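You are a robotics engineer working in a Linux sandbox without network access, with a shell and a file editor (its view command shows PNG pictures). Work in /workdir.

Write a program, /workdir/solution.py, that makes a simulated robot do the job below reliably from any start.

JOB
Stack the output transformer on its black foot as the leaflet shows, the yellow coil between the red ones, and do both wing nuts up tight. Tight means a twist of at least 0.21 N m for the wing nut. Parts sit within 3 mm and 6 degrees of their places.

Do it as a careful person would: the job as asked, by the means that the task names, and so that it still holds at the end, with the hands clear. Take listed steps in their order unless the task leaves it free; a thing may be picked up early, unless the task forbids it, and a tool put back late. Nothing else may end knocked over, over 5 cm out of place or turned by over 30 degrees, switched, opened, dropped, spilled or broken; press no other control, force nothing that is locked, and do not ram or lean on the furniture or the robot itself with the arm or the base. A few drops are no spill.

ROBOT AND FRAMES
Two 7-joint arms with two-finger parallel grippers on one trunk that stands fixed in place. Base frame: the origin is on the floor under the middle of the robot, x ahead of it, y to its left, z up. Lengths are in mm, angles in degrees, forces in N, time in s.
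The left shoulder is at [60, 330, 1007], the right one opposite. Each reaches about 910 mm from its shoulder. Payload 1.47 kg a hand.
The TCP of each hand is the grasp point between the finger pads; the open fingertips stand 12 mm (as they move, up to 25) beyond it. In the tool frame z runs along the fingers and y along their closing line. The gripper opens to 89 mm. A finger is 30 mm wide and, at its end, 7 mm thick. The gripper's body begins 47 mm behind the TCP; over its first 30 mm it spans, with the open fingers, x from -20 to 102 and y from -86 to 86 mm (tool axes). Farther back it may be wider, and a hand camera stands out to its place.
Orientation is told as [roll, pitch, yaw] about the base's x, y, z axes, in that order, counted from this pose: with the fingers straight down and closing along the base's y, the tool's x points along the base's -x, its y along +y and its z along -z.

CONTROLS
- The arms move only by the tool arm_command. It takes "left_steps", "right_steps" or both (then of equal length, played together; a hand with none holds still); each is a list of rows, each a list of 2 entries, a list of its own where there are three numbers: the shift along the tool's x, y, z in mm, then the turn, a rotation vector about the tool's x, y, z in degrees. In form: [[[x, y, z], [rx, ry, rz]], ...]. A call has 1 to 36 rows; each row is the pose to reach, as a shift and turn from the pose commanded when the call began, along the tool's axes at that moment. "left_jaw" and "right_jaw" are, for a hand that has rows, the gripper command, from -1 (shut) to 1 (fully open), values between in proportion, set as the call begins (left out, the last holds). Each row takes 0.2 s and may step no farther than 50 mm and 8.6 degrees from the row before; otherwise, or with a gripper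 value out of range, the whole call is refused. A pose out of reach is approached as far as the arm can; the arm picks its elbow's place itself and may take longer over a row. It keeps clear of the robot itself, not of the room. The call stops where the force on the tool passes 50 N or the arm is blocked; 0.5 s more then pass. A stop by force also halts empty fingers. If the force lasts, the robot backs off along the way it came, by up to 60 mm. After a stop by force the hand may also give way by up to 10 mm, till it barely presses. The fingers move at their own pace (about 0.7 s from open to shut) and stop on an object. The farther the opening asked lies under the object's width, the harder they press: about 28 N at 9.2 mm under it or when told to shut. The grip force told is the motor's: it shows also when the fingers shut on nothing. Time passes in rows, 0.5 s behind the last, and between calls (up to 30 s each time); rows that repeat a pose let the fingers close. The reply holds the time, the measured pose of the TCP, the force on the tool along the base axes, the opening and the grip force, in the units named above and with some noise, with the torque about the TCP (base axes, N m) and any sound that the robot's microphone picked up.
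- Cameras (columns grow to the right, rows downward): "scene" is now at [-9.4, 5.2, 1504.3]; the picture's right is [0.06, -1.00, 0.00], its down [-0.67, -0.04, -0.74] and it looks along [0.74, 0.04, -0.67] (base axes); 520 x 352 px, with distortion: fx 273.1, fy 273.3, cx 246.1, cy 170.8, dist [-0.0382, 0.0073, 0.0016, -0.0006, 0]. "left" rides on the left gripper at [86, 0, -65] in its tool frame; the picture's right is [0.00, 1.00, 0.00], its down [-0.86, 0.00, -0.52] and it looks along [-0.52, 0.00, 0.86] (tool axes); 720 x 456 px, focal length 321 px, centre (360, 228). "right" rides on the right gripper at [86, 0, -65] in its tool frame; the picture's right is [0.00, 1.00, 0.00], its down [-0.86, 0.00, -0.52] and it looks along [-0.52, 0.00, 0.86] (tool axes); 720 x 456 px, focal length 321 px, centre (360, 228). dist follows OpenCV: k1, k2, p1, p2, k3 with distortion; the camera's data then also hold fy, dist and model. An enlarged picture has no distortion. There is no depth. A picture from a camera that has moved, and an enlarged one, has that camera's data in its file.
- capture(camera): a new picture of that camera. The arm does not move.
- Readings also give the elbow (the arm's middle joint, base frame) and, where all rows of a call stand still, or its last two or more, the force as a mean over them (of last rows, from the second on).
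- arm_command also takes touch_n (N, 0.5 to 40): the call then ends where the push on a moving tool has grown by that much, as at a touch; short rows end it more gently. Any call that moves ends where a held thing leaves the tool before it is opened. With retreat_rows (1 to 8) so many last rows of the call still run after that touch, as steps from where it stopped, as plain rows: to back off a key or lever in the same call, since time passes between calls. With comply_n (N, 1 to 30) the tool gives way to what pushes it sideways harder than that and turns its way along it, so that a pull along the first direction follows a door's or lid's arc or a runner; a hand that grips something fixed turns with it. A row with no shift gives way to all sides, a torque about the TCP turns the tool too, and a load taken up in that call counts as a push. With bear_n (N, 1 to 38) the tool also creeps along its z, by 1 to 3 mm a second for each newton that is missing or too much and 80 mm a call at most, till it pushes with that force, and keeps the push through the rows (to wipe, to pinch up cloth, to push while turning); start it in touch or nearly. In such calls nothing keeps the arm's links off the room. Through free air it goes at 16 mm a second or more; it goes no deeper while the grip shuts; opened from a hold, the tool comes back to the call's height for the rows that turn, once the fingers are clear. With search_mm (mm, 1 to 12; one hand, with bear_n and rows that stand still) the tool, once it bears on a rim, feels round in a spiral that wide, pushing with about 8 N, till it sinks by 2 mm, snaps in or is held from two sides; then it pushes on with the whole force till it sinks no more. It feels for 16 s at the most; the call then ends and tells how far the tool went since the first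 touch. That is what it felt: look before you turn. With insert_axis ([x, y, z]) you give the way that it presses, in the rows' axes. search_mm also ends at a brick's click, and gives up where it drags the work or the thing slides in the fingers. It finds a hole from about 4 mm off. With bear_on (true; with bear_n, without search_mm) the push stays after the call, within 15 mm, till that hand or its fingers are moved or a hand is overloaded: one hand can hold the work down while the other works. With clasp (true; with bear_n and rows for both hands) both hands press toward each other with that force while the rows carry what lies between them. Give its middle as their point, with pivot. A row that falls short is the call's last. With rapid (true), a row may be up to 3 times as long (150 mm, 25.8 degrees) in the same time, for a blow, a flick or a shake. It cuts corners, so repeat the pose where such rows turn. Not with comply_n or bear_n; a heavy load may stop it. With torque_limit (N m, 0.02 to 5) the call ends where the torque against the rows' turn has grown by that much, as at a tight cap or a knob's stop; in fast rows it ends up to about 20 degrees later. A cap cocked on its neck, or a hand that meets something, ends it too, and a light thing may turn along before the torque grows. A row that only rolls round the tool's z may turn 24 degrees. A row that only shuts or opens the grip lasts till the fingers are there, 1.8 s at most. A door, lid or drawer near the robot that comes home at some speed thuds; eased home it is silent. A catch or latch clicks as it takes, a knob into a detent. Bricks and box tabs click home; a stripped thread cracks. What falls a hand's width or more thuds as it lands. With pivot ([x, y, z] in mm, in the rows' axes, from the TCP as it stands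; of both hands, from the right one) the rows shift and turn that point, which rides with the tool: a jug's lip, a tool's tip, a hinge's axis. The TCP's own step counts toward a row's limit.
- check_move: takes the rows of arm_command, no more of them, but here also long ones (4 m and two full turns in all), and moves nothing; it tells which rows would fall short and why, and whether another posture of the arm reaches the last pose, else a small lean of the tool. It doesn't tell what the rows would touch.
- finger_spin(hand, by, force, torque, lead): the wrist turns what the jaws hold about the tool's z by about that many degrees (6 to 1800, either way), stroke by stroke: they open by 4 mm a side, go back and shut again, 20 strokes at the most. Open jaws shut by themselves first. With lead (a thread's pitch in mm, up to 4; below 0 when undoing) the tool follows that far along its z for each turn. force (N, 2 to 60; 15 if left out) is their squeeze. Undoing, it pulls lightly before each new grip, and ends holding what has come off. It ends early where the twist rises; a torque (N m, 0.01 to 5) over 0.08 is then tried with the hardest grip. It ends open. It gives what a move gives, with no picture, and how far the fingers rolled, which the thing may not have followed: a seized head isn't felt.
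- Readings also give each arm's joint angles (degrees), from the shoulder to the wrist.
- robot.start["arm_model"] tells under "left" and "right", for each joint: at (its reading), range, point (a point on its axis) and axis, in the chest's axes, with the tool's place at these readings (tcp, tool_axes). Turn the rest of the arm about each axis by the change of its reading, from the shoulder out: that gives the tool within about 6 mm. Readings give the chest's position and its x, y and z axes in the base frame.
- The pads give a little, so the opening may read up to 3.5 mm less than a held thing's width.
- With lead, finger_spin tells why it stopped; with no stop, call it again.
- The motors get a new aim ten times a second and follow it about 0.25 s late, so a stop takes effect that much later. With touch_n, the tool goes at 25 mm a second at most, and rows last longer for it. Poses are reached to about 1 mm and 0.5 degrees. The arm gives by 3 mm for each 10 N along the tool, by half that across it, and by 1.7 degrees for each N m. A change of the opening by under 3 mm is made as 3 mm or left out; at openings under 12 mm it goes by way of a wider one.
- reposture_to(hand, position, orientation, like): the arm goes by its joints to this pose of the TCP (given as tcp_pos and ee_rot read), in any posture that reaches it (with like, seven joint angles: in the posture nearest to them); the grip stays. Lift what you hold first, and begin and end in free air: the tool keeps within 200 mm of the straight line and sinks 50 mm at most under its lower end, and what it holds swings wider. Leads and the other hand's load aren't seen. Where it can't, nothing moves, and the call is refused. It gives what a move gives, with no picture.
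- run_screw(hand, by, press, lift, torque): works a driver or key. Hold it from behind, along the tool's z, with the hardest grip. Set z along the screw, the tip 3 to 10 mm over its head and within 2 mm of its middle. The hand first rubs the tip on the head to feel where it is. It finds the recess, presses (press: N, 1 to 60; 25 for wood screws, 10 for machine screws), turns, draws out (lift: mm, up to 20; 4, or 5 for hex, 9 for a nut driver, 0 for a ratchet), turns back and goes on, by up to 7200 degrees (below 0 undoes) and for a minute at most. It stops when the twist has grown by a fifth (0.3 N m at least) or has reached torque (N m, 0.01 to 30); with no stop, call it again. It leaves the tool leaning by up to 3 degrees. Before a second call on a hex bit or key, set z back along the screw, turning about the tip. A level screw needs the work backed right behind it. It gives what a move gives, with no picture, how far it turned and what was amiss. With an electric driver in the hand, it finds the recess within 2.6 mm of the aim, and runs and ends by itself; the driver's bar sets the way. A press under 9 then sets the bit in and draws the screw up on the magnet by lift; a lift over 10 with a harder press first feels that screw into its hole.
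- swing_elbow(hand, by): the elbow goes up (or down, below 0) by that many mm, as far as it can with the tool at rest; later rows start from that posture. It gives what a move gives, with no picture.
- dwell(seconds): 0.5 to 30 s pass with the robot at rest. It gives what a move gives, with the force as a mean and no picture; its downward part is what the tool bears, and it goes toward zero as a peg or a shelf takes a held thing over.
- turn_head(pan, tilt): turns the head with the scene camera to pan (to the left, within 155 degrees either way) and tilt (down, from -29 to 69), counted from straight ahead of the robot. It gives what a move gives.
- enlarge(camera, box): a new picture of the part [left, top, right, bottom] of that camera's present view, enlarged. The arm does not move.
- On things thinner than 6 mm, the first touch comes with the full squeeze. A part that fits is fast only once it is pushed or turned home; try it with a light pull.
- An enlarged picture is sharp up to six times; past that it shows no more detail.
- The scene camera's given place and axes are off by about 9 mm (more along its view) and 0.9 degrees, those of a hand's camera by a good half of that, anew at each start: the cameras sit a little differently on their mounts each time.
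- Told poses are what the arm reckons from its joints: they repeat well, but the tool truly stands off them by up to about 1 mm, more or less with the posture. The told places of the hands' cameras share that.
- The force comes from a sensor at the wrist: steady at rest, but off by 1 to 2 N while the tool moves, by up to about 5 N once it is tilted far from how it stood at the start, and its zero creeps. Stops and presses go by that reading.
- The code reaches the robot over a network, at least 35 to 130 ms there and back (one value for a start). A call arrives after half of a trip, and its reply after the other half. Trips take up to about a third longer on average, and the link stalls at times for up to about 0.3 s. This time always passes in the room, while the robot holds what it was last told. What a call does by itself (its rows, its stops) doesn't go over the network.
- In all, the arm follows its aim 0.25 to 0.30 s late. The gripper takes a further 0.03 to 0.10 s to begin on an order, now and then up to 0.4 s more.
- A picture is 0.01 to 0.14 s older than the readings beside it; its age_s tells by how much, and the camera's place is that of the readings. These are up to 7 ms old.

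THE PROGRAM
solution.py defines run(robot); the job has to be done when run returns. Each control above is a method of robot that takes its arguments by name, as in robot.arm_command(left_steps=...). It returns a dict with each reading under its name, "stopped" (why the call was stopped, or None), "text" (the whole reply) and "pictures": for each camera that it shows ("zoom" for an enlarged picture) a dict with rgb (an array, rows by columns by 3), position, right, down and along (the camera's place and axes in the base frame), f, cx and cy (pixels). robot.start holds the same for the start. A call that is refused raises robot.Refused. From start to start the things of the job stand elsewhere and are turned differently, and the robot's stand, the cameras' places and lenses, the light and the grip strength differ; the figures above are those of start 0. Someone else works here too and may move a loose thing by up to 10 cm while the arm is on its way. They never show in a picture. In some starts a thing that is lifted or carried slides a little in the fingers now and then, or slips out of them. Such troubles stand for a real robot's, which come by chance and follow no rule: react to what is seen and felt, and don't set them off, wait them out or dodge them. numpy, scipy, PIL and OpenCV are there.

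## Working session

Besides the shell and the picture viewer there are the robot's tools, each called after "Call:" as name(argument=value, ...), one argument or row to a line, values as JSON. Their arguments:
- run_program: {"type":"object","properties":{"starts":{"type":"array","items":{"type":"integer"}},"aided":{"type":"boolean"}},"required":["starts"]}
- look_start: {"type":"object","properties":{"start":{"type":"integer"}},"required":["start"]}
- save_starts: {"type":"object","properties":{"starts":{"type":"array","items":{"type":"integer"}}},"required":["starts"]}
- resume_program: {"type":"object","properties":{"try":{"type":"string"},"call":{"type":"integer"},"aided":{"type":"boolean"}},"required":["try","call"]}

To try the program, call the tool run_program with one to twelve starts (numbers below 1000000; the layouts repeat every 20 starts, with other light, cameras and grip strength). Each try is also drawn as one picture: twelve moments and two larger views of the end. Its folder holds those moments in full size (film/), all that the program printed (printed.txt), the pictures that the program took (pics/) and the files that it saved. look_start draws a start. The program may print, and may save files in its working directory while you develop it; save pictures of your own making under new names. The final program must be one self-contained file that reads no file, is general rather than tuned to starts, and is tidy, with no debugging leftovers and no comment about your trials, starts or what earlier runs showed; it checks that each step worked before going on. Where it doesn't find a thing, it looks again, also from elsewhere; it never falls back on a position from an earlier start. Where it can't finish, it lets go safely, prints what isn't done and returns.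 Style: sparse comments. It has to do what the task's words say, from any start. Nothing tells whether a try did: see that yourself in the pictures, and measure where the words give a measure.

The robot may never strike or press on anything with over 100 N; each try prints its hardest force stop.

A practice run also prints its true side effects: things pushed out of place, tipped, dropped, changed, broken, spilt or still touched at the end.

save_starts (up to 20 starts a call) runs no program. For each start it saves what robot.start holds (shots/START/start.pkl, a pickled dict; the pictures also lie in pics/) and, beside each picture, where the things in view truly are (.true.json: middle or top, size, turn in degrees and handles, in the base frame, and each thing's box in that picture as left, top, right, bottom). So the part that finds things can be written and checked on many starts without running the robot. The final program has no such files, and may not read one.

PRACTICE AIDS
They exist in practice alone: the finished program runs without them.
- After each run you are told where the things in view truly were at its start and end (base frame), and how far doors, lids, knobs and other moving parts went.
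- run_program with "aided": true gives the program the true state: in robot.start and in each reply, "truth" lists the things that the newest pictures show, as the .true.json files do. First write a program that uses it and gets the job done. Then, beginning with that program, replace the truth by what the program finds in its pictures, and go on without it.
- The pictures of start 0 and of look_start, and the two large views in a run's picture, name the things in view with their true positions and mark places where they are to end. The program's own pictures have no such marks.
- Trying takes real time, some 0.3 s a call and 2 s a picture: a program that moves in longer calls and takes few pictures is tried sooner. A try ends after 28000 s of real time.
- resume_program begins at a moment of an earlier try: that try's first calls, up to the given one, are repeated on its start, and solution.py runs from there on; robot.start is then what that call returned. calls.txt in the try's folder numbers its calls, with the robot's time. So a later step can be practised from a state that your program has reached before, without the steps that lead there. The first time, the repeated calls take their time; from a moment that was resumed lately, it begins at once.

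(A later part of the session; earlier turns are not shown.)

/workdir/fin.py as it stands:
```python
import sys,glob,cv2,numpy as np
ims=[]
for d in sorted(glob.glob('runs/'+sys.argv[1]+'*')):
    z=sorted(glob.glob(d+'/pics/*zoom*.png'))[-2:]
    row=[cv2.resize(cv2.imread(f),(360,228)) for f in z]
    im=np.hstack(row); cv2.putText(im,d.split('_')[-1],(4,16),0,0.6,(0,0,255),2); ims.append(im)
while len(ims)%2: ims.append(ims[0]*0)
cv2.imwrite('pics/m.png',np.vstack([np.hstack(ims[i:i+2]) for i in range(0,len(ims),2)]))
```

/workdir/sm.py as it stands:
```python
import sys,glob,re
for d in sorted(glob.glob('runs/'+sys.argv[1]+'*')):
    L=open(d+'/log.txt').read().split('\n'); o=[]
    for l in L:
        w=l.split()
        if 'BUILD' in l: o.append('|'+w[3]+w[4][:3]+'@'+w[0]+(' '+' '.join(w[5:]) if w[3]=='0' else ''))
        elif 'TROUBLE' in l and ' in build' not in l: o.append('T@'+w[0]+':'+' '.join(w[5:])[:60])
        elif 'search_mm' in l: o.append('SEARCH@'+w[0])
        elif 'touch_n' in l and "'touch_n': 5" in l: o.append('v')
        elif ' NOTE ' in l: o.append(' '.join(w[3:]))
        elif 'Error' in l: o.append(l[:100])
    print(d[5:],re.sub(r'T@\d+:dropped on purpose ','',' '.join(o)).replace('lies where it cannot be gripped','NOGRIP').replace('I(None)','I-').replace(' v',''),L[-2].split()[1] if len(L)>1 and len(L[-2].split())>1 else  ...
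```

Call:
run_program(
  starts=[39,40,41,42,43,44,45,46,47,48,49,50],
)

```text
start 39: the program ran to its end; ended at 803 s after 448 calls; force stops 0; side effects: none; picture: runs/028_start39/film.png
truly, at the start (base frame, mm): three-legged iron core middle [756.0, 170.0, 782.0], turned -90.0 degrees; red coil middle [706.0, 305.0, 763.0], turned -90.0 degrees; yellow coil middle [788.0, 305.0, 763.0], turned -90.0 degrees; red coil middle [624.0, 305.0, 763.0], turned -90.0 degrees; iron bar middle [656.0, 170.0, 771.0], turned -90.0 degrees; steel clamp channel middle [711.0, -260.0, 768.0], turned -90.0 degrees; terminal strip middle [781.0, -260.0, 770.0], turned -90.0 degrees; white collar middle [641.0, -230.0, 764.0], turned -90.0 degrees; white collar middle [641.0, -290.0, 764.0], turned -90.0 degrees; wing nut middle [771.0, -410.0, 766.0], turned 10.0 degrees; teal t-shirt middle [684.0, 491.0, 789.0], its own corners (two of the hem, then the upper outer ends) [[692.0, 398.0, 748.0], [665.0, 502.0, 747.0], [813.0, 411.0, 757.0], [624.0, 422.0, 746.0]], the middle of its top edge [716.0, 602.0, 750.0], 12% lying open; folded teal t-shirt middle [707.0, -633.0, 774.0], turned -89.0 degrees; folded teal t-shirt middle [713.0, -628.0, 754.0], turned -91.0 degrees
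truly, at the end (base frame, mm): three-legged iron core middle [696.0, -51.0, 786.0], turned -91.0 degrees; red coil middle [695.0, -52.0, 780.0], turned -91.0 degrees; yellow coil middle [696.0, -52.0, 792.0], turned -90.0 degrees; red coil middle [696.0, -52.0, 804.0], turned -90.0 degrees; iron bar middle [697.0, -50.0, 818.0], turned -91.0 degrees; steel clamp channel middle [696.0, -51.0, 821.0], turned -90.0 degrees; terminal strip middle [697.0, -51.0, 846.0], turned -90.0 degrees; white collar middle [697.0, 3.0, 834.0], turned -60.0 degrees; wing nut middle [696.0, 3.0, 854.0], turned -24.0 degrees; teal t-shirt middle [684.0, 491.0, 789.0], its own corners (two of the hem, then the upper outer ends) [[692.0, 398.0, 748.0], [665.0, 502.0, 747.0], [813.0, 411.0, 757.0], [624.0, 422.0, 746.0]], the middle of its top edge [716.0, 602.0, 750.0], 12% lying open; folded teal t-shirt middle [707.0, -633.0, 774.0], turned -89.0 degrees; folded teal t-shirt middle [713.0, -628.0, 754.0], turned -91.0 degrees; transformer foot middle [696.0, -51.0, 808.0], turned -91.0 degrees; transformer board middle [686.0, -50.0, 758.0], turned -90.0 degrees

start 40: the program ran to its end; ended at 751 s after 411 calls; force stops 0; side effects: none; picture: runs/028_start40/film.png
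truly, at the start (base frame, mm): three-legged iron core middle [756.0, 170.0, 782.0], turned -90.0 degrees; red coil middle [706.0, 305.0, 763.0], turned -90.0 degrees; yellow coil middle [788.0, 305.0, 763.0], turned -90.0 degrees; red coil middle [624.0, 305.0, 763.0], turned -90.0 degrees; iron bar middle [656.0, 170.0, 771.0], turned -90.0 degrees; steel clamp channel middle [711.0, -260.0, 768.0], turned -90.0 degrees; terminal strip middle [781.0, -260.0, 770.0], turned -90.0 degrees; white collar middle [641.0, -230.0, 764.0], turned -90.0 degrees; white collar middle [641.0, -290.0, 764.0], turned -90.0 degrees; wing nut middle [691.0, -410.0, 766.0], turned -20.0 degrees; wing nut middle [771.0, -410.0, 766.0], turned 10.0 degrees; teal t-shirt middle [684.0, 491.0, 789.0], its own corners (two of the hem, then the upper outer ends) [[692.0, 398.0, 748.0], [665.0, 502.0, 747.0], [813.0, 411.0, 757.0], [624.0, 422.0, 746.0]], the middle of its top edge [716.0, 602.0, 750.0], 12% lying open
truly, at the end (base frame, mm): three-legged iron core middle [695.0, -51.0, 786.0], turned -91.0 degrees; red coil middle [695.0, -51.0, 780.0], turned -91.0 degrees; yellow coil middle [696.0, -52.0, 792.0], turned -90.0 degrees; red coil middle [696.0, -52.0, 804.0], turned -90.0 degrees; iron bar middle [696.0, -51.0, 818.0], turned -90.0 degrees; steel clamp channel middle [696.0, -50.0, 821.0], turned -90.0 degrees; terminal strip middle [696.0, -51.0, 846.0], turned -90.0 degrees; white collar middle [697.0, 3.0, 834.0], turned -60.0 degrees; wing nut middle [695.0, -105.0, 854.0], turned -48.0 degrees; wing nut middle [696.0, 3.0, 854.0], turned -24.0 degrees; teal t-shirt middle [684.0, 491.0, 789.0], its own corners (two of the hem, then the upper outer ends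) [[692.0, 398.0, 748.0], [665.0, 502.0, 747.0], [813.0, 411.0, 757.0], [624.0, 422.0, 746.0]], the middle of its top edge [716.0, 602.0, 750.0], 12% lying open; folded teal t-shirt middle [707.0, -633.0, 774.0], turned -89.0 degrees; folded teal t-shirt middle [713.0, -628.0, 754.0], turned -91.0 degrees; transformer foot middle [696.0, -51.0, 808.0], turned -91.0 degrees; transformer board middle [686.0, -50.0, 758.0], turned -90.0 degrees

start 41: the program ran to its end; ended at 754 s after 415 calls; force stops 0; side effects: none; picture: runs/028_start41/film.png
truly, at the start (base frame, mm): three-legged iron core middle [756.0, 170.0, 782.0], turned -90.0 degrees; red coil middle [706.0, 305.0, 763.0], turned -90.0 degrees; yellow coil middle [788.0, 305.0, 763.0], turned -90.0 degrees; red coil middle [624.0, 305.0, 763.0], turned -90.0 degrees; iron bar middle [656.0, 170.0, 771.0], turned -90.0 degrees; steel clamp channel middle [711.0, -260.0, 768.0], turned -90.0 degrees; terminal strip middle [781.0, -260.0, 770.0], turned -90.0 degrees; white collar middle [641.0, -230.0, 764.0], turned -90.0 degrees; white collar middle [641.0, -290.0, 764.0], turned -90.0 degrees; wing nut middle [691.0, -410.0, 766.0], turned -20.0 degrees; wing nut middle [771.0, -410.0, 766.0], turned 10.0 degrees; teal t-shirt middle [684.0, 491.0, 789.0], its own corners (two of the hem, then the upper outer ends) [[692.0, 398.0, 748.0], [665.0, 502.0, 747.0], [813.0, 411.0, 757.0], [624.0, 422.0, 746.0]], the middle of its top edge [716.0, 602.0, 750.0], 12% lying open
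truly, at the end (base frame, mm): three-legged iron core middle [696.0, -51.0, 786.0], turned -91.0 degrees; red coil middle [696.0, -52.0, 780.0], turned -91.0 degrees; yellow coil middle [696.0, -52.0, 792.0], turned -90.0 degrees; red coil middle [696.0, -52.0, 804.0], turned -91.0 degrees; iron bar middle [697.0, -51.0, 818.0], turned -91.0 degrees; steel clamp channel middle [696.0, -51.0, 821.0], turned -91.0 degrees; terminal strip middle [697.0, -50.0, 846.0], turned -90.0 degrees; wing nut middle [695.0, -105.0, 854.0], turned -54.0 degrees; teal t-shirt middle [684.0, 491.0, 789.0], its own corners (two of the hem, then the upper outer ends) [[692.0, 398.0, 748.0], [665.0, 502.0, 747.0], [813.0, 411.0, 757.0], [624.0, 422.0, 746.0]], the middle of its top edge [716.0, 602.0, 750.0], 12% lying open; folded teal t-shirt middle [707.0, -633.0, 774.0], turned -89.0 degrees; folded teal t-shirt middle [713.0, -628.0, 754.0], turned -91.0 degrees; transformer foot middle [696.0, -51.0, 808.0], turned -91.0 degrees; transformer board middle [686.0, -50.0, 758.0], turned -90.0 degrees

start 42: the program ran to its end; ended at 751 s after 411 calls; force stops 0; side effects: none; picture: runs/028_start42/film.png
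truly, at the start (base frame, mm): three-legged iron core middle [756.0, 170.0, 782.0], turned -90.0 degrees; red coil middle [706.0, 305.0, 763.0], turned -90.0 degrees; yellow coil middle [788.0, 305.0, 763.0], turned -90.0 degrees; red coil middle [624.0, 305.0, 763.0], turned -90.0 degrees; iron bar middle [656.0, 170.0, 771.0], turned -90.0 degrees; steel clamp channel middle [711.0, -260.0, 768.0], turned -90.0 degrees; terminal strip middle [781.0, -260.0, 770.0], turned -90.0 degrees; white collar middle [641.0, -230.0, 764.0], turned -90.0 degrees; white collar middle [641.0, -290.0, 764.0], turned -90.0 degrees; wing nut middle [771.0, -410.0, 766.0], turned 10.0 degrees
truly, at the end (base frame, mm): three-legged iron core middle [695.0, -51.0, 786.0], turned -91.0 degrees; red coil middle [695.0, -52.0, 780.0], turned -91.0 degrees; yellow coil middle [696.0, -52.0, 792.0], turned -90.0 degrees; red coil middle [695.0, -52.0, 804.0], turned -91.0 degrees; iron bar middle [696.0, -51.0, 818.0], turned -90.0 degrees; steel clamp channel middle [696.0, -51.0, 821.0], turned -91.0 degrees; terminal strip middle [697.0, -51.0, 846.0], turned -91.0 degrees; white collar middle [697.0, 4.0, 834.0], turned -61.0 degrees; wing nut middle [696.0, 3.0, 854.0], turned -25.0 degrees; teal t-shirt middle [684.0, 491.0, 789.0], its own corners (two of the hem, then the upper outer ends) [[692.0, 398.0, 748.0], [665.0, 502.0, 747.0], [813.0, 411.0, 757.0], [624.0, 422.0, 746.0]], the middle of its top edge [716.0, 602.0, 750.0], 12% lying open; folded teal t-shirt middle [707.0, -633.0, 774.0], turned -89.0 degrees; folded teal t-shirt middle [713.0, -628.0, 754.0], turned -91.0 degrees; transformer foot middle [696.0, -51.0, 808.0], turned -91.0 degrees; transformer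 board middle [686.0, -50.0, 758.0], turned -90.0 degrees

start 43: the program ran to its end; ended at 842 s after 475 calls; force stops 0; side effects: none; picture: runs/028_start43/film.png
truly, at the start (base frame, mm): three-legged iron core middle [756.0, 170.0, 782.0], turned -90.0 degrees; red coil middle [706.0, 305.0, 763.0], turned -90.0 degrees; yellow coil middle [788.0, 305.0, 763.0], turned -90.0 degrees; red coil middle [624.0, 305.0, 763.0], turned -90.0 degrees; iron bar middle [656.0, 170.0, 771.0], turned -90.0 degrees; steel clamp channel middle [711.0, -260.0, 768.0], turned -90.0 degrees; terminal strip middle [781.0, -260.0, 770.0], turned -90.0 degrees; white collar middle [641.0, -230.0, 764.0], turned -90.0 degrees; white collar middle [641.0, -290.0, 764.0], turned -90.0 degrees; wing nut middle [691.0, -410.0, 766.0], turned -20.0 degrees; wing nut middle [771.0, -410.0, 766.0], turned 10.0 degrees; transformer foot middle [696.0, -50.0, 808.0], turned -90.0 degrees; transformer board middle [686.0, -50.0, 758.0], turned -90.0 degrees; folded teal t-shirt middle [707.0, -632.0, 774.0], turned -89.0 degrees; folded teal t-shirt middle [713.0, -628.0, 754.0], turned -91.0 degrees
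truly, at the end (base frame, mm): three-legged iron core middle [696.0, -51.0, 786.0], turned -91.0 degrees; red coil middle [696.0, -52.0, 804.0], turned -90.0 degrees; yellow coil middle [697.0, -51.0, 792.0], turned -90.0 degrees; red coil middle [697.0, -51.0, 780.0], turned -91.0 degrees; iron bar middle [697.0, -50.0, 818.0], turned -90.0 degrees; steel clamp channel middle [696.0, -51.0, 821.0], turned -90.0 degrees; terminal strip middle [696.0, -51.0, 846.0], turned -90.0 degrees; wing nut middle [696.0, 4.0, 854.0], turned -25.0 degrees; teal t-shirt middle [683.0, 492.0, 789.0], its own corners (two of the hem, then the upper outer ends) [[692.0, 398.0, 748.0], [664.0, 502.0, 747.0], [812.0, 411.0, 757.0], [624.0, 423.0, 746.0]], the middle of its top edge [716.0, 602.0, 750.0], 12% lying open; folded teal t-shirt middle [707.0, -632.0, 774.0], turned -89.0 degrees; folded teal t-shirt middle [713.0, -628.0, 754.0], turned -91.0 degrees; transformer foot middle [696.0, -50.0, 808.0], turned -91.0 degrees; transformer board middle [686.0, -50.0, 758.0], turned -90.0 degrees

start 44: the program ran to its end; ended at 765 s after 411 calls; force stops 0; side effects: none; picture: runs/028_start44/film.png
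truly, at the start (base frame, mm): three-legged iron core middle [756.0, 170.0, 782.0], turned -90.0 degrees; red coil middle [706.0, 305.0, 763.0], turned -90.0 degrees; yellow coil middle [788.0, 305.0, 763.0], turned -90.0 degrees; red coil middle [624.0, 305.0, 763.0], turned -90.0 degrees; iron bar middle [656.0, 170.0, 771.0], turned -90.0 degrees; steel clamp channel middle [711.0, -260.0, 768.0], turned -90.0 degrees; terminal strip middle [781.0, -260.0, 770.0], turned -90.0 degrees; white collar middle [641.0, -230.0, 764.0], turned -90.0 degrees; white collar middle [641.0, -290.0, 764.0], turned -90.0 degrees; wing nut middle [691.0, -410.0, 766.0], turned -20.0 degrees; wing nut middle [771.0, -410.0, 766.0], turned 10.0 degrees; transformer foot middle [696.0, -50.0, 808.0], turned -90.0 degrees; transformer board middle [686.0, -50.0, 758.0], turned -90.0 degrees
truly, at the end (base frame, mm): three-legged iron core middle [696.0, -51.0, 786.0], turned -90.0 degrees; red coil middle [696.0, -51.0, 780.0], turned -90.0 degrees; yellow coil middle [696.0, -51.0, 792.0], turned -89.0 degrees; red coil middle [696.0, -51.0, 804.0], turned -90.0 degrees; iron bar middle [696.0, -51.0, 818.0], turned -90.0 degrees; steel clamp channel middle [697.0, -51.0, 821.0], turned -90.0 degrees; terminal strip middle [697.0, -51.0, 846.0], turned -90.0 degrees; white collar middle [697.0, 4.0, 834.0], turned -60.0 degrees; wing nut middle [696.0, -104.0, 854.0], turned -55.0 degrees; teal t-shirt middle [684.0, 491.0, 789.0], its own corners (two of the hem, then the upper outer ends) [[692.0, 398.0, 748.0], [665.0, 502.0, 747.0], [813.0, 411.0, 757.0], [624.0, 422.0, 746.0]], the middle of its top edge [716.0, 602.0, 750.0], 12% lying open; folded teal t-shirt middle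 [707.0, -633.0, 774.0], turned -89.0 degrees; folded teal t-shirt middle [713.0, -628.0, 754.0], turned -91.0 degrees; transformer foot middle [696.0, -50.0, 808.0], turned -91.0 degrees; transformer board middle [686.0, -50.0, 758.0], turned -90.0 degrees

start 45: the program ran to its end; ended at 1044 s after 563 calls; force stops 0; side effects: none; picture: runs/028_start45/film.png
truly, at the start (base frame, mm): three-legged iron core middle [756.0, 170.0, 782.0], turned -90.0 degrees; red coil middle [706.0, 305.0, 763.0], turned -90.0 degrees; yellow coil middle [788.0, 305.0, 763.0], turned -90.0 degrees; red coil middle [624.0, 305.0, 763.0], turned -90.0 degrees; iron bar middle [656.0, 170.0, 771.0], turned -90.0 degrees; steel clamp channel middle [711.0, -260.0, 768.0], turned -90.0 degrees; terminal strip middle [781.0, -260.0, 770.0], turned -90.0 degrees; white collar middle [641.0, -230.0, 764.0], turned -90.0 degrees; white collar middle [641.0, -290.0, 764.0], turned -90.0 degrees; transformer foot middle [696.0, -50.0, 808.0], turned -90.0 degrees; transformer board middle [686.0, -50.0, 758.0], turned -90.0 degrees; teal t-shirt middle [684.0, 491.0, 789.0], its own corners (two of the hem, then the upper outer ends) [[692.0, 398.0, 748.0], [665.0, 502.0, 747.0], [813.0, 411.0, 757.0], [624.0, 422.0, 746.0]], the middle of its top edge [716.0, 602.0, 750.0], 12% lying open
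truly, at the end (base frame, mm): three-legged iron core middle [703.0, -51.0, 786.0], turned 89.0 degrees; red coil middle [703.0, -52.0, 780.0], turned -91.0 degrees; yellow coil middle [703.0, -52.0, 792.0], turned -91.0 degrees; red coil middle [703.0, -52.0, 804.0], turned -90.0 degrees; steel clamp channel middle [703.0, -52.0, 821.0], turned -90.0 degrees; terminal strip middle [703.0, -51.0, 846.0], turned -90.0 degrees; white collar middle [703.0, 2.0, 834.0], turned -61.0 degrees; wing nut middle [704.0, 3.0, 854.0], turned -27.0 degrees; teal t-shirt middle [684.0, 491.0, 789.0], its own corners (two of the hem, then the upper outer ends) [[692.0, 398.0, 748.0], [665.0, 502.0, 747.0], [813.0, 411.0, 757.0], [624.0, 422.0, 746.0]], the middle of its top edge [716.0, 602.0, 750.0], 12% lying open; folded teal t-shirt middle [707.0, -633.0, 774.0], turned -89.0 degrees; folded teal t-shirt middle [713.0, -628.0, 754.0], turned -91.0 degrees; transformer foot middle [703.0, -51.0, 808.0], turned -91.0 degrees; transformer board middle [694.0, -51.0, 758.0], turned -90.0 degrees

start 46: the program ran to its end; ended at 806 s after 455 calls; force stops 0; side effects: none; picture: runs/028_start46/film.png
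truly, at the start (base frame, mm): three-legged iron core middle [756.0, 170.0, 782.0], turned -90.0 degrees; red coil middle [706.0, 305.0, 763.0], turned -90.0 degrees; yellow coil middle [788.0, 305.0, 763.0], turned -90.0 degrees; red coil middle [624.0, 305.0, 763.0], turned -90.0 degrees; iron bar middle [656.0, 170.0, 771.0], turned -90.0 degrees; steel clamp channel middle [711.0, -260.0, 768.0], turned -90.0 degrees; terminal strip middle [781.0, -260.0, 770.0], turned -90.0 degrees; white collar middle [641.0, -230.0, 764.0], turned -90.0 degrees; white collar middle [641.0, -290.0, 764.0], turned -90.0 degrees; wing nut middle [771.0, -410.0, 766.0], turned 10.0 degrees; teal t-shirt middle [684.0, 491.0, 789.0], its own corners (two of the hem, then the upper outer ends) [[692.0, 398.0, 748.0], [665.0, 502.0, 747.0], [813.0, 411.0, 757.0], [624.0, 422.0, 746.0]], the middle of its top edge [716.0, 602.0, 750.0], 12% lying open; folded teal t-shirt middle [707.0, -633.0, 774.0], turned -89.0 degrees
truly, at the end (base frame, mm): three-legged iron core middle [696.0, -51.0, 786.0], turned -90.0 degrees; red coil middle [695.0, -52.0, 804.0], turned -90.0 degrees; iron bar middle [696.0, -50.0, 818.0], turned -90.0 degrees; steel clamp channel middle [696.0, -51.0, 821.0], turned -90.0 degrees; terminal strip middle [697.0, -51.0, 846.0], turned -90.0 degrees; wing nut middle [696.0, -105.0, 854.0], turned -53.0 degrees; teal t-shirt middle [684.0, 491.0, 789.0], its own corners (two of the hem, then the upper outer ends) [[692.0, 398.0, 748.0], [665.0, 502.0, 747.0], [813.0, 411.0, 757.0], [624.0, 422.0, 746.0]], the middle of its top edge [716.0, 602.0, 750.0], 12% lying open; folded teal t-shirt middle [707.0, -633.0, 774.0], turned -89.0 degrees; folded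 teal t-shirt middle [713.0, -628.0, 754.0], turned -91.0 degrees; transformer foot middle [696.0, -51.0, 808.0], turned -90.0 degrees; transformer board middle [686.0, -50.0, 758.0], turned -90.0 degrees

start 47: the program ran to its end; ended at 746 s after 412 calls; force stops 0; side effects: none; picture: runs/028_start47/film.png
truly, at the start (base frame, mm): three-legged iron core middle [756.0, 170.0, 782.0], turned -90.0 degrees; red coil middle [706.0, 305.0, 763.0], turned -90.0 degrees; yellow coil middle [788.0, 305.0, 763.0], turned -90.0 degrees; red coil middle [624.0, 305.0, 763.0], turned -90.0 degrees; iron bar middle [656.0, 170.0, 771.0], turned -90.0 degrees; steel clamp channel middle [711.0, -260.0, 768.0], turned -90.0 degrees; terminal strip middle [781.0, -260.0, 770.0], turned -90.0 degrees; white collar middle [641.0, -230.0, 764.0], turned -90.0 degrees; white collar middle [641.0, -290.0, 764.0], turned -90.0 degrees; wing nut middle [691.0, -410.0, 766.0], turned -20.0 degrees; wing nut middle [771.0, -410.0, 766.0], turned 10.0 degrees; transformer foot middle [696.0, -50.0, 808.0], turned -90.0 degrees; transformer board middle [686.0, -50.0, 758.0], turned -90.0 degrees; teal t-shirt middle [684.0, 491.0, 789.0], its own corners (two of the hem, then the upper outer ends) [[692.0, 398.0, 748.0], [665.0, 502.0, 747.0], [813.0, 411.0, 757.0], [624.0, 422.0, 746.0]], the middle of its top edge [716.0, 602.0, 750.0], 12% lying open; folded teal t-shirt middle [707.0, -633.0, 774.0], turned -89.0 degrees
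truly, at the end (base frame, mm): three-legged iron core middle [696.0, -51.0, 786.0], turned -90.0 degrees; red coil middle [696.0, -51.0, 804.0], turned -90.0 degrees; yellow coil middle [696.0, -51.0, 792.0], turned -89.0 degrees; red coil middle [696.0, -51.0, 780.0], turned -89.0 degrees; iron bar middle [697.0, -51.0, 818.0], turned -90.0 degrees; steel clamp channel middle [696.0, -51.0, 821.0], turned -90.0 degrees; terminal strip middle [697.0, -50.0, 846.0], turned -90.0 degrees; white collar middle [696.0, 4.0, 834.0], turned -60.0 degrees; wing nut middle [696.0, -105.0, 854.0], turned -58.0 degrees; teal t-shirt middle [684.0, 491.0, 789.0], its own corners (two of the hem, then the upper outer ends) [[692.0, 398.0, 748.0], [665.0, 502.0, 747.0], [813.0, 411.0, 757.0], [624.0, 422.0, 746.0]], the middle of its top edge [716.0, 602.0, 750.0], 12% lying open; folded teal t-shirt middle [707.0, -633.0, 774.0], turned -89.0 degrees; folded teal t-shirt middle [713.0, -628.0, 754.0], turned -91.0 degrees; transformer foot middle [696.0, -51.0, 808.0], turned -90.0 degrees; transformer board middle [686.0, -50.0, 758.0], turned -90.0 degrees

start 48: the program ran to its end; ended at 842 s after 483 calls; force stops 0; side effects: none; picture: runs/028_start48/film.png
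truly, at the start (base frame, mm): three-legged iron core middle [756.0, 170.0, 782.0], turned -90.0 degrees; red coil middle [706.0, 305.0, 763.0], turned -90.0 degrees; yellow coil middle [788.0, 305.0, 763.0], turned -90.0 degrees; red coil middle [624.0, 305.0, 763.0], turned -90.0 degrees; iron bar middle [656.0, 170.0, 771.0], turned -90.0 degrees; steel clamp channel middle [711.0, -260.0, 768.0], turned -90.0 degrees; terminal strip middle [781.0, -260.0, 770.0], turned -90.0 degrees; white collar middle [641.0, -230.0, 764.0], turned -90.0 degrees; white collar middle [641.0, -290.0, 764.0], turned -90.0 degrees; wing nut middle [771.0, -410.0, 766.0], turned 10.0 degrees
truly, at the end (base frame, mm): three-legged iron core middle [696.0, -51.0, 786.0], turned -90.0 degrees; red coil middle [696.0, -51.0, 804.0], turned -91.0 degrees; yellow coil middle [696.0, -51.0, 792.0], turned -91.0 degrees; red coil middle [695.0, -51.0, 780.0], turned -90.0 degrees; iron bar middle [696.0, -50.0, 818.0], turned -91.0 degrees; steel clamp channel middle [697.0, -50.0, 821.0], turned -91.0 degrees; terminal strip middle [697.0, -50.0, 846.0], turned -91.0 degrees; white collar middle [697.0, 4.0, 834.0], turned -61.0 degrees; wing nut middle [695.0, -104.0, 854.0], turned -53.0 degrees; teal t-shirt middle [684.0, 491.0, 789.0], its own corners (two of the hem, then the upper outer ends) [[692.0, 398.0, 748.0], [665.0, 502.0, 747.0], [813.0, 411.0, 757.0], [624.0, 422.0, 746.0]], the middle of its top edge [716.0, 602.0, 750.0], 12% lying open; folded teal t-shirt middle [707.0, -633.0, 774.0], turned -89.0 degrees; folded teal t-shirt middle [713.0, -628.0, 754.0], turned -91.0 degrees; transformer foot middle [696.0, -50.0, 808.0], turned -91.0 degrees; transformer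 board middle [686.0, -50.0, 758.0], turned -90.0 degrees

start 49: the program ran to its end; ended at 813 s after 453 calls; force stops 0; side effects: none; picture: runs/028_start49/film.png
truly, at the start (base frame, mm): three-legged iron core middle [756.0, 170.0, 782.0], turned -90.0 degrees; red coil middle [706.0, 305.0, 763.0], turned -90.0 degrees; yellow coil middle [788.0, 305.0, 763.0], turned -90.0 degrees; red coil middle [624.0, 305.0, 763.0], turned -90.0 degrees; iron bar middle [656.0, 170.0, 771.0], turned -90.0 degrees; steel clamp channel middle [711.0, -260.0, 768.0], turned -90.0 degrees; terminal strip middle [781.0, -260.0, 770.0], turned -90.0 degrees; white collar middle [641.0, -230.0, 764.0], turned -90.0 degrees; white collar middle [641.0, -290.0, 764.0], turned -90.0 degrees; wing nut middle [771.0, -410.0, 766.0], turned 10.0 degrees; teal t-shirt middle [684.0, 491.0, 789.0], its own corners (two of the hem, then the upper outer ends) [[692.0, 398.0, 748.0], [665.0, 502.0, 747.0], [813.0, 411.0, 757.0], [624.0, 422.0, 746.0]], the middle of its top edge [716.0, 602.0, 750.0], 12% lying open; folded teal t-shirt middle [707.0, -633.0, 774.0], turned -89.0 degrees
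truly, at the end (base frame, mm): three-legged iron core middle [696.0, -51.0, 786.0], turned -90.0 degrees; red coil middle [697.0, -51.0, 804.0], turned -91.0 degrees; yellow coil middle [697.0, -51.0, 792.0], turned -91.0 degrees; red coil middle [696.0, -51.0, 780.0], turned -90.0 degrees; iron bar middle [696.0, -50.0, 818.0], turned -90.0 degrees; steel clamp channel middle [696.0, -50.0, 821.0], turned -90.0 degrees; terminal strip middle [696.0, -50.0, 846.0], turned -90.0 degrees; wing nut middle [696.0, 3.0, 854.0], turned -24.0 degrees; teal t-shirt middle [684.0, 491.0, 789.0], its own corners (two of the hem, then the upper outer ends) [[692.0, 398.0, 748.0], [665.0, 502.0, 747.0], [813.0, 411.0, 757.0], [624.0, 422.0, 746.0]], the middle of its top edge [716.0, 602.0, 750.0], 12% lying open; folded teal t-shirt middle [707.0, -633.0, 774.0], turned -89.0 degrees; folded teal t-shirt middle [713.0, -628.0, 754.0], turned -91.0 degrees; transformer foot middle [696.0, -51.0, 808.0], turned -91.0 degrees; transformer board middle [686.0, -50.0, 758.0], turned -90.0 degrees

start 50: the program ran to its end; ended at 689 s after 390 calls; force stops 0; side effects: none; picture: runs/028_start50/film.png
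truly, at the start (base frame, mm): three-legged iron core middle [756.0, 170.0, 782.0], turned -90.0 degrees; red coil middle [706.0, 305.0, 763.0], turned -90.0 degrees; yellow coil middle [788.0, 305.0, 763.0], turned -90.0 degrees; red coil middle [624.0, 305.0, 763.0], turned -90.0 degrees; iron bar middle [656.0, 170.0, 771.0], turned -90.0 degrees; steel clamp channel middle [711.0, -260.0, 768.0], turned -90.0 degrees; terminal strip middle [781.0, -260.0, 770.0], turned -90.0 degrees; white collar middle [641.0, -230.0, 764.0], turned -90.0 degrees; white collar middle [641.0, -290.0, 764.0], turned -90.0 degrees; wing nut middle [691.0, -410.0, 766.0], turned -20.0 degrees; wing nut middle [771.0, -410.0, 766.0], turned 10.0 degrees; transformer foot middle [696.0, -50.0, 808.0], turned -90.0 degrees; transformer board middle [686.0, -50.0, 758.0], turned -90.0 degrees
truly, at the end (base frame, mm): three-legged iron core middle [695.0, -51.0, 786.0], turned -90.0 degrees; red coil middle [696.0, -51.0, 804.0], turned -90.0 degrees; yellow coil middle [696.0, -51.0, 792.0], turned -90.0 degrees; red coil middle [695.0, -51.0, 780.0], turned -90.0 degrees; iron bar middle [697.0, -50.0, 818.0], turned -90.0 degrees; steel clamp channel middle [696.0, -50.0, 821.0], turned -90.0 degrees; terminal strip middle [697.0, -49.0, 847.0], turned -90.0 degrees; wing nut middle [695.0, -104.0, 855.0], turned -69.0 degrees; teal t-shirt middle [684.0, 491.0, 789.0], its own corners (two of the hem, then the upper outer ends) [[692.0, 398.0, 748.0], [665.0, 502.0, 747.0], [813.0, 411.0, 757.0], [624.0, 422.0, 746.0]], the middle of its top edge [716.0, 602.0, 750.0], 12% lying open; folded teal t-shirt middle [707.0, -633.0, 774.0], turned -89.0 degrees; folded teal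 t-shirt middle [713.0, -628.0, 754.0], turned -91.0 degrees; transformer foot middle [696.0, -50.0, 808.0], turned -90.0 degrees; transformer board middle [686.0, -50.0, 758.0], turned -90.0 degrees
```

```bash
cd /workdir; python3 sm.py 028 | sed 's/ [a-z][a-z][a-z][01]\.[0-9][0-9]/./g; s/stopped in row //g; s/: the held thing left the tool;\?/ SLIP/g'; cat runs/028_*/printed.txt
```

```text
028_start39 v |0cor@26........... |1red@45 T@52:7 (left hand) SLIP  I- I(0.51,3) |2yel@85 |3red@99 I(0.96,0) |4bar@125 |5cha@141 |6col@160 |7col@174 SEARCH@185 |8str@189 |9win@203 |10win@218 |11up@233 R R t t t t t T T T 803s
028_start40 v |0cor@22............ |1red@41 |2yel@55 |3red@69 |4bar@88 |5cha@102 |6col@121 |7col@135 |8str@149 |9win@163 |10win@178 |11up@193 R R t t t t t T T T 750s
028_start41 v |0cor@22.......... |1red@41 |2yel@55 |3red@69 |4bar@83 |5cha@97 |6col@116 |7col@130 |8str@144 |9win@158 |10win@173 I(0.82,0) |11up@196 R R t t t t t t T T T 754s
028_start42 v |0cor@22........... |1red@41 |2yel@55 |3red@69 |4bar@83 |5cha@97 |6col@116 |7col@130 SEARCH@141 SEARCH@142 |8str@146 |9win@160 |10win@175 |11up@190 R R t t t t t T T T 751s
028_start43 v |0cor@22........... |1red@41 T@48:16 (left hand) SLIP I(0.87,0) T@68:the red coil is not where it was I(0.83,0) |2yel@101 |3red@120 |4bar@134 T@141:5 (left hand) SLIP  I(0.77,1) |5cha@166 |6col@185 |7col@199 |8str@213 |9win@227 |10win@242 |11up@257 R R t t t t t T T T 842s
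028_start44 v |0cor@22........... |1red@41 |2yel@55 |3red@69 |4bar@83 |5cha@97 |6col@116 |7col@130 SEARCH@141 |8str@145 |9win@159 SEARCH@171 |10win@175 |11up@190 R R t t t t t t T T T 765s
028_start45 v |0cor@22......... T@34:the left arm fell short PUT T@36:the left arm fell short PUT I(0.64,0) |1red@73 |2yel@96 |3red@112 T@114:the red coil is not where it was I(0.99,0) |4bar@137 |5cha@153 SEARCH@169 |6col@173 |7col@187 |8str@201 |9win@215 I(0.93,1) |10win@238 I- I- I- I- I- I- I- I(0.88,0) |11up@317 R R t t t t t T t T T T 1044s
028_start46 v |0cor@22............ |1red@41 |2yel@55 T@57:the yellow coil is not where it was I(0.87,0) |3red@87 T@94:9 (left hand) SLIP  I(0.85,0) |4bar@124 |5cha@140 SEARCH@156 |6col@160 SEARCH@171 |7col@175 SEARCH@186 |8str@190 |9win@204 |10win@219 SEARCH@231 |11up@235 R R t t t t t t T T T 806s
028_start47 v |0cor@22........... |1red@41 |2yel@55 |3red@69 |4bar@83 |5cha@97 SEARCH@113 |6col@117 |7col@131 SEARCH@142 |8str@146 |9win@160 |10win@175 |11up@190 R R t t t t t t T T T 746s
028_start48 v |0cor@22........... |1red@41 |2yel@55 T@62:20 (left hand) SLIP I(0.85,0) T@87:5 (right hand) SLIP I(0.65,0) |3red@122 |4bar@141 |5cha@155 |6col@174 |7col@188 |8str@202 |9win@216 T@223:6 (right hand) SLIP I(0.93,0) |10win@249 |11up@264 R R t t t t t t T T T 842s
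028_start49 v |0cor@22........... |1red@41 |2yel@55 T@62:18 (left hand) SLIP I(0.89,1) |3red@92 T@104:11 (left hand) SLIP I(0.71,1) |4bar@129 |5cha@143 |6col@162 SEARCH@173 |7col@177 SEARCH@188 |8str@192 |9win@206 |10win@221 |11up@236 R R t t t t t T T T 813s
028_start50 v |0cor@22......... |1red@41 |2yel@55 |3red@69 |4bar@85 |5cha@99 |6col@120 |7col@134 I(0.92,0) |8str@156 |9win@170 |10win@185 I- I- I(0.89,0) T@212:15 (right hand) SLIP I(0.90,0) |11up@237 R R T T T 689s
```

```bash
cd /workdir && awk '$1<=60' runs/028_start45/log.txt | cut -c1-260 | head -90
```

```text
1 2s    > l 9 {'left_jaw': 1.0} [519.7, 249.8, 1082.6] [0.2, 0.0, 0.0] F [0.1, 0.5, -0.2] Tz 0.01 w 88.7 
2 3s    > r 2 {'right_jaw': 1.0} [520.3, -249.9, 1022.1] [-0.2, 0.1, 0.0] F [0.0, -0.5, -0.4] Tz 0.0 w 88.7 
3 7s    > l 0  [656.4, 129.9, 1019.5] [0.1, 22.1, -179.7] F [-0.5, 0.6, 0.0] Tz -0.03 w 88.7 
4 8s    > l 2  [656.4, 130.9, 1019.1] [0.0, 22.1, -179.8] F [-0.4, 0.3, -0.1] Tz -0.01 w 88.7 
6 8s      fit - [656.1 130.2 1018.8 y-179.7 t22.1] 1.00 z005
8 8s      fit foot [696.8 -50.9 757.9 y90.0 t0.0] 0.84 z008
9 23s    > r 0  [662.4, -250.1, 997.4] [0.1, 22.0, 179.9] F [0.2, -0.4, 0.5] Tz 0.02 w 88.7 
10 24s    > r 2  [662.2, -251.8, 998.7] [0.1, 22.0, 179.9] F [-0.2, -0.2, 0.3] Tz 0.0 w 88.7 
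12 24s      fit - [662.0 -252.2 998.7 y179.9 t22.0] 1.00 z011
14 35s    > l 5 {'left_jaw': 1.0} [567.5, 270.5, 987.5] [0.0, -0.3, -177.5] F [0.0, 0.3, 0.0] Tz 0.0 w 88.7 
15 37s    > r 10 {'right_jaw': -0.64} [568.5, -50.2, 805.2] [-0.2, 0.0, -179.9] F [-0.6, 0.1, 0.2] Tz 0.0 w 16.4 
16 41s    > r 17 {'touch_n': 5.0} [568.3, -50.6, 781.3] [-0.2, 0.0, -179.9] F [-0.7, -0.4, 0.6] Tz 0.0 w 16.4 stopped in row 14 (right hand): the force on the tool changed by as much as was asked; the commanded pose now lies on the row's line, as far along as 
17 42s    > r 2  [568.4, -50.8, 801.4] [-0.2, 0.1, -179.9] F [-0.3, -0.2, 0.3] Tz 0.0 w 16.4 
17 42s   felt 755.9
18 43s    > r 4  [568.2, -50.2, 911.0] [-0.2, 0.1, -179.9] F [-0.3, 0.4, 0.0] Tz -0.01 w 16.4 
19 46s    > r 9 {'right_jaw': 1.0} [568.0, -370.5, 988.0] [-0.1, 0.1, 161.3] F [-0.2, -0.1, 0.1] Tz 0.0 w 88.7 
20 48s    > l 12 {'left_jaw': -0.64} [568.2, -50.7, 805.1] [0.0, -0.1, -179.8] F [-0.1, 0.0, 0.0] Tz 0.01 w 16.4 
21 52s    > l 17 {'touch_n': 5.0} [568.6, -50.3, 783.6] [0.0, -0.1, -179.8] F [-0.4, 0.2, 0.9] Tz 0.0 w 16.4 stopped in row 12 (left hand): the force on the tool changed by as much as was asked; the commanded pose now lies on the row's line, as far along as th
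22 52s    > l 2  [568.7, -50.6, 804.1] [0.0, -0.1, -179.8] F [0.0, 0.0, 0.1] Tz -0.01 w 16.4 
22 52s   felt 757.8
22 52s BUILD 0 core cor1.17 red1.31 red1.39 yel1.25 bar1.26 col1.17 cha1.21 col0.98 str1.01
22 52s   plan ('left', [0, 13, 0])
23 54s    > l 4  [568.5, -50.3, 911.3] [0.1, -0.1, -179.8] F [-0.1, -0.1, -0.1] Tz 0.01 w 16.4 
24 55s    > l 4 {'left_jaw': 1.0} [637.4, -50.1, 970.6] [-0.1, 15.0, 179.8] F [-0.5, 0.3, -0.2] Tz 0.0 w 88.7 
26 58s    > l 9 {'left_jaw': 1.0} [675.8, -49.2, 910.7] [5.0, 0.9, -130.3] F [-0.3, 0.0, 0.1] Tz 0.0 w 88.7 
27 58s      fit foot [695.5 -51.3 758.2 y90.0 t0.0] 0.77 z025
27 58s      fit foot [695.5 -51.3 758.2 y90.0 t0.0] 0.73 z025
28 63s    > l 22 {'left_jaw': 1.0} [757.4, 170.7, 862.0] [-0.1, 12.9, 90.0] F [0.0, -0.2, 0.0] Tz 0.01 w 88.7 
29 63s      fit core [756.1 169.6 757.7 y90.0 t0.0] 0.96 z029
29 63s   pinch [756.1 171.4 800.6 y90.0 t13.0] [25.4 14.  34.8]
30 65s    > l 4 {'left_jaw': -0.11} [756.8, 171.9, 838.9] [0.3, 12.9, 89.9] F [-0.1, 0.1, 0.2] Tz 0.02 w 39.6 
31 68s    > l 11 {'touch_n': 6} [756.6, 171.8, 801.0] [0.3, 12.9, 89.9] F [-0.1, -0.1, 0.0] Tz 0.02 w 39.6 
32 69s    > l 1 {'left_jaw': -1.0} [756.6, 172.0, 800.9] [-0.3, 12.9, 89.7] F [0.6, 0.3, 0.0] Tz -0.01 w 24.8 
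33 70s    > l 4  [756.6, 171.6, 808.8] [-0.1, 13.0, 89.8] F [-0.9, 0.0, 1.1] Tz -0.09 w 24.8 
34 75s    > l 22  [680.7, -53.9, 818.0] [3.0, 12.6, 90.1] F [-24.1, 2.5, 1.1] Tz 0.32 w 25.9 
34 75s TROUBLE in insert the left arm fell short
34 75s   NOTE PUT
34 75s   put [585.5 99.2 801.0 y-180.0 t13.0] [587.4 99.1 758.2 y-180.0 t0.0]
35 77s    > l 4  [680.8, -54.0, 818.5] [3.1, 12.7, 90.1] F [-21.4, 0.7, -4.6] Tz 0.35 w 25.9 
36 82s    > l 23  [599.3, 104.1, 815.9] [0.4, 15.9, -179.3] F [-0.7, 0.5, -5.4] Tz 0.0 w 24.8 
36 82s TROUBLE in put_down the left arm fell short
36 82s   NOTE PUT
36 82s   put [585.5 99.2 801.0 y-180.0 t13.0] [587.4 99.1 758.2 y-180.0 t0.0]
37 84s    > l 4  [599.9, 104.6, 821.9] [0.4, 15.9, -179.3] F [-0.5, 0.5, -5.7] Tz -0.01 w 24.8 
38 87s    > l 12  [585.4, 99.9, 817.6] [-0.1, 13.1, -179.9] F [-0.5, 0.3, -5.5] Tz 0.0 w 24.8 
39 89s    > l 10 {'touch_n': 4} [586.1, 99.3, 809.9] [-0.1, 13.1, -179.9] F [-0.5, 0.3, -5.4] Tz 0.0 w 24.8 stopped in row 4 (left hand): the force on the tool changed by as much as was asked; the commanded pose now lies on the row's line, as far along as the 
40 90s    > l 1 {'left_jaw': -0.27} [585.8, 99.8, 809.8] [-0.1, 13.1, -179.9] F [-0.6, 0.3, 0.0] Tz 0.01 w 32.8 
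41 91s    > l 5  [585.8, 100.2, 859.0] [-0.1, 13.1, -179.9] F [-0.4, 0.1, -0.2] Tz 0.01 w 32.8 
42 93s    > l 3  [586.5, 99.9, 884.1] [-0.1, 13.2, -179.9] F [-0.3, 0.4, -0.1] Tz 0.0 w 32.8 
43 94s    > l 5  [585.9, 100.4, 989.0] [-0.1, 13.1, -179.9] F [-0.4, 0.3, 0.0] Tz 0.0 w 32.8 
44 95s    > l 0  [661.8, 148.8, 998.4] [-0.1, 22.0, -179.8] F [-0.9, 1.0, -0.2] Tz -0.04 w 32.8 
45 97s    > l 6 {'left_jaw': 1.0} [588.0, 99.8, 942.1] [0.1, 0.3, 156.1] F [0.2, 0.1, 0.0] Tz 0.01 w 88.4 
47 100s    > l 12 {'left_jaw': 1.0} [587.4, 100.1, 896.1] [0.0, -0.1, 81.0] F [-0.1, 0.1, -0.1] Tz 0.01 w 88.4 
49 104s    > l 13 {'left_jaw': 1.0} [587.4, 100.1, 897.1] [0.1, -0.2, 156.2] F [-0.1, 0.0, 0.1] Tz -0.01 w 88.4 
51 107s    > l 13 {'left_jaw': 1.0} [588.1, 99.5, 897.0] [0.1, -0.1, -128.7] F [-0.2, 0.1, -0.1] Tz 0.01 w 88.4 
52 107s      lying core [587.  99. 776.] 0.64[587.9 99.3 758.4 y-179.9 t0.2] 0.36[588.2 109.1 759.7 y0.2 t10.4] [48, 50, 52]
52 107s   NOTE I(0.64,0)
52 107s   plan ('right', [0, 0, 180])
53 117s    > l 7 {'left_jaw': 1.0} [567.7, 270.2, 988.4] [0.1, -0.1, -149.3] F [0.0, 0.0, -0.2] Tz 0.01 w 88.4 
54 119s    > r 9 {'right_jaw': 1.0} [634.2, -50.2, 969.0] [0.2, 15.1, -179.8] F [-0.7, -0.5, 0.6] Tz 0.01 w 88.7 
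56 122s    > r 9 {'right_jaw': 1.0} [676.2, -51.1, 908.5] [0.0, -0.1, 130.4] F [-0.7, 0.0, 0.3] Tz 0.01 w 88.7 
57 122s      fit foot [702.0 -51.9 755.6 y89.6 t0.0] 0.70 z055
57 122s      fit foot [702.0 -51.9 755.6 y89.6 t0.0] 0.64 z055
58 125s    > r 10 {'right_jaw': 1.0} [587.3, 99.6, 857.2] [-0.2, 0.0, -179.7] F [-0.8, -0.2, 0.1] Tz -0.01 w 88.7 
59 125s      fit core [585.8 98.8 755.2 y-179.8 t0.0] 0.81 z059
59 125s   pinch [585.8 98.8 796.0 y-179.8 t0.0] [25.4 14.  34.8]
60 126s    > r 4 {'right_jaw': -0.11} [586.2, 99.5, 834.3] [0.1, 0.1, -180.0] F [-0.5, 0.1, 0.0] Tz 0.01 w 39.2 
```

```bash
cd /workdir && awk '$1>=85' runs/028_start50/log.txt | grep -v '   > ' | cut -c1-130 | grep -v 'lying\|fit foot\|plan\|pinch' | head -80; python3 fin.py 028_start50
```

```text
85 166s      fit red coil [696.0 -51.9 798.0 y90.5 t0.0] 1.00 z085
85 166s      fit core [696.1 -51.7 761.1 y90.3 t0.0] 0.97 z085
85 166s   seat off [-0.13  0.08 -0.    0.02  0.01  0.23]
85 166s BUILD 4 bar 
87 169s      fit bar [656.6 169.2 764.4 y90.2 t0.0] 0.95 z087
93 180s      fit bar [696.8 -50.4 819.9 y90.3 t0.3] 0.81 z093
93 180s      fit bar [697.2 -47.6 814.8 y90.7 t5.5] 0.58 z093
93 180s   held [  1.86  -0.01 -27.94  -0.1  -13.89  -0.17]
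99 187s      fit bar [696.5 -50.7 811.6 y90.5 t0.1] 0.74 z099
99 187s   seat off [-0.06 -0.09  0.91  0.   -0.07  0.4 ]
99 187s BUILD 5 channel 
106 200s      fit channel [712.1 -260.8 762.8 y90.0 t0.0] 0.87 z106
112 211s      fit channel [697.6 -50.0 868.5 y-90.0 t0.0] 0.25 z112
112 211s      fit channel [697.5 -50.0 859.2 y-89.8 t0.3] 0.68 z112
112 211s   held [  0.77   0.04 -34.11   0.02  -0.25  -0.09]
114 213s      fit channel [697.2 -51.1 870.2 y-89.7 t0.1] 0.77 z114
114 213s      fit channel [697.2 -50.9 870.6 y-89.8 t0.5] 0.79 z114
114 213s   held [  1.42  -0.03 -33.95   0.05   0.09   0.06]
120 224s      fit channel [697.5 -50.3 816.6 y-90.0 t0.0] 0.84 z120
120 224s   seat off [   0.58   -0.1     1.06    0.06   -0.04 -179.89]
120 224s BUILD 6 collar 
122 228s      fit collar [642.1 -230.8 757.5 y90.0 t0.0] 0.97 z122
128 240s      fit collar [697.8 3.3 874.5 y-150.0 t0.2] 0.90 z128
128 240s      fit collar [698.0 3.5 874.8 y-150.0 t0.6] 0.90 z128
128 240s   held [  0.73  -0.06 -27.64  -0.08  -4.03  -0.04]
134 250s      fit collar [697.9 3.1 827.7 y-150.0 t0.0] 1.00 z134
134 250s   seat off [ -0.05  -0.38   0.28   0.02   0.   120.05]
134 250s BUILD 7 collar 
142 262s   NOTE I(0.92,0)
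144 269s      fit collar [642.5 -290.7 758.2 y15.1 t0.0] 0.97 z144
150 281s      fit collar [696.7 -104.5 874.2 y-150.1 t0.2] 0.88 z150
150 281s      fit collar [696.3 -104.8 873.6 y-150.1 t0.2] 0.96 z150
150 281s   held [  0.58   0.05 -27.77  -0.     0.12  -0.1 ]
156 291s      fit collar [697.6 -105.0 827.7 y-150.1 t0.1] 1.00 z156
156 291s   seat off [ -0.15  -0.38   0.26   0.05   0.05 120.03]
156 291s BUILD 8 strip 
158 294s      fit strip [782.2 -261.2 765.5 y89.9 t0.0] 0.85 z158
164 306s      fit strip [697.1 -50.7 870.1 y-90.2 t0.3] 0.65 z164
164 306s      fit strip [697.1 -50.3 870.1 y-90.1 t0.1] 0.66 z164
164 306s   held [  0.46   0.07 -19.62  -0.21  -0.22  -0.05]
170 315s      fit strip [697.6 -49.8 842.6 y-90.2 t0.0] 0.84 z170
170 315s   seat off [  0.91  -0.12   1.28   0.08   0.   179.92]
170 315s BUILD 9 wing nut 
172 319s      fit wing nut [771.4 -411.4 757.4 y-170.2 t0.0] 0.88 z172
179 336s      fit wing nut [697.4 2.7 874.4 y-149.8 t0.1] 0.90 z179
179 336s      fit wing nut [697.0 2.5 873.9 y-150.0 t0.1] 0.90 z179
179 336s   held [  0.52   0.04 -27.36  -0.04  -4.06   0.33]
185 343s      fit wing nut [697.4 2.9 851.7 y-149.8 t0.0] 0.90 z185
185 343s   seat off [ -0.38  -0.03   0.36   0.02  -0.05 120.16]
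185 343s BUILD 10 wing nut 
193 356s   NOTE I(None)
199 372s   NOTE I(None)
205 390s   NOTE I(0.89,0)
207 402s      fit wing nut [692.7 -411.1 758.6 y159.2 t0.0] 0.84 z207
212 412s TROUBLE in insert stopped in row 15 (right hand): the held thing left the tool; the commanded pose is now the measured on
223 426s   NOTE I(0.90,0)
225 440s      fit wing nut [584.6 -316.3 758.3 y-164.4 t0.0] 0.86 z225
231 452s      fit wing nut [697.2 -104.3 874.2 y-150.1 t0.2] 0.88 z231
231 452s      fit wing nut [695.3 -105.4 874.4 y-149.7 t19.1] 0.61 z231
231 452s   held [  0.16   0.07 -26.28  -0.03  -0.06  -0.14]
237 460s      fit wing nut [696.8 -105.0 851.4 y-150.4 t0.0] 0.91 z237
237 460s   seat off [ -0.2    0.56   0.03   0.02  -0.01 119.55]
237 460s BUILD 11 up
239 462s      fit wing nut [697.4 -104.9 851.7 y-150.7 t0.0] 0.87 z239
284 538s   NOTE R
287 542s      fit wing nut [697.4 3.2 851.8 y-149.8 t0.1] 0.87 z287
336 625s   NOTE R
339 629s      fit wing nut [697.2 -104.8 846.1 y135.4 t0.0] 0.90 z339
358 650s   NOTE T
361 654s      fit wing nut [697.5 3.2 847.0 y-128.5 t0.0] 0.84 z361
375 670s   NOTE T
378 674s      fit wing nut [696.9 -105.0 846.2 y-65.4 t0.1] 0.83 z378
388 686s   NOTE T
```

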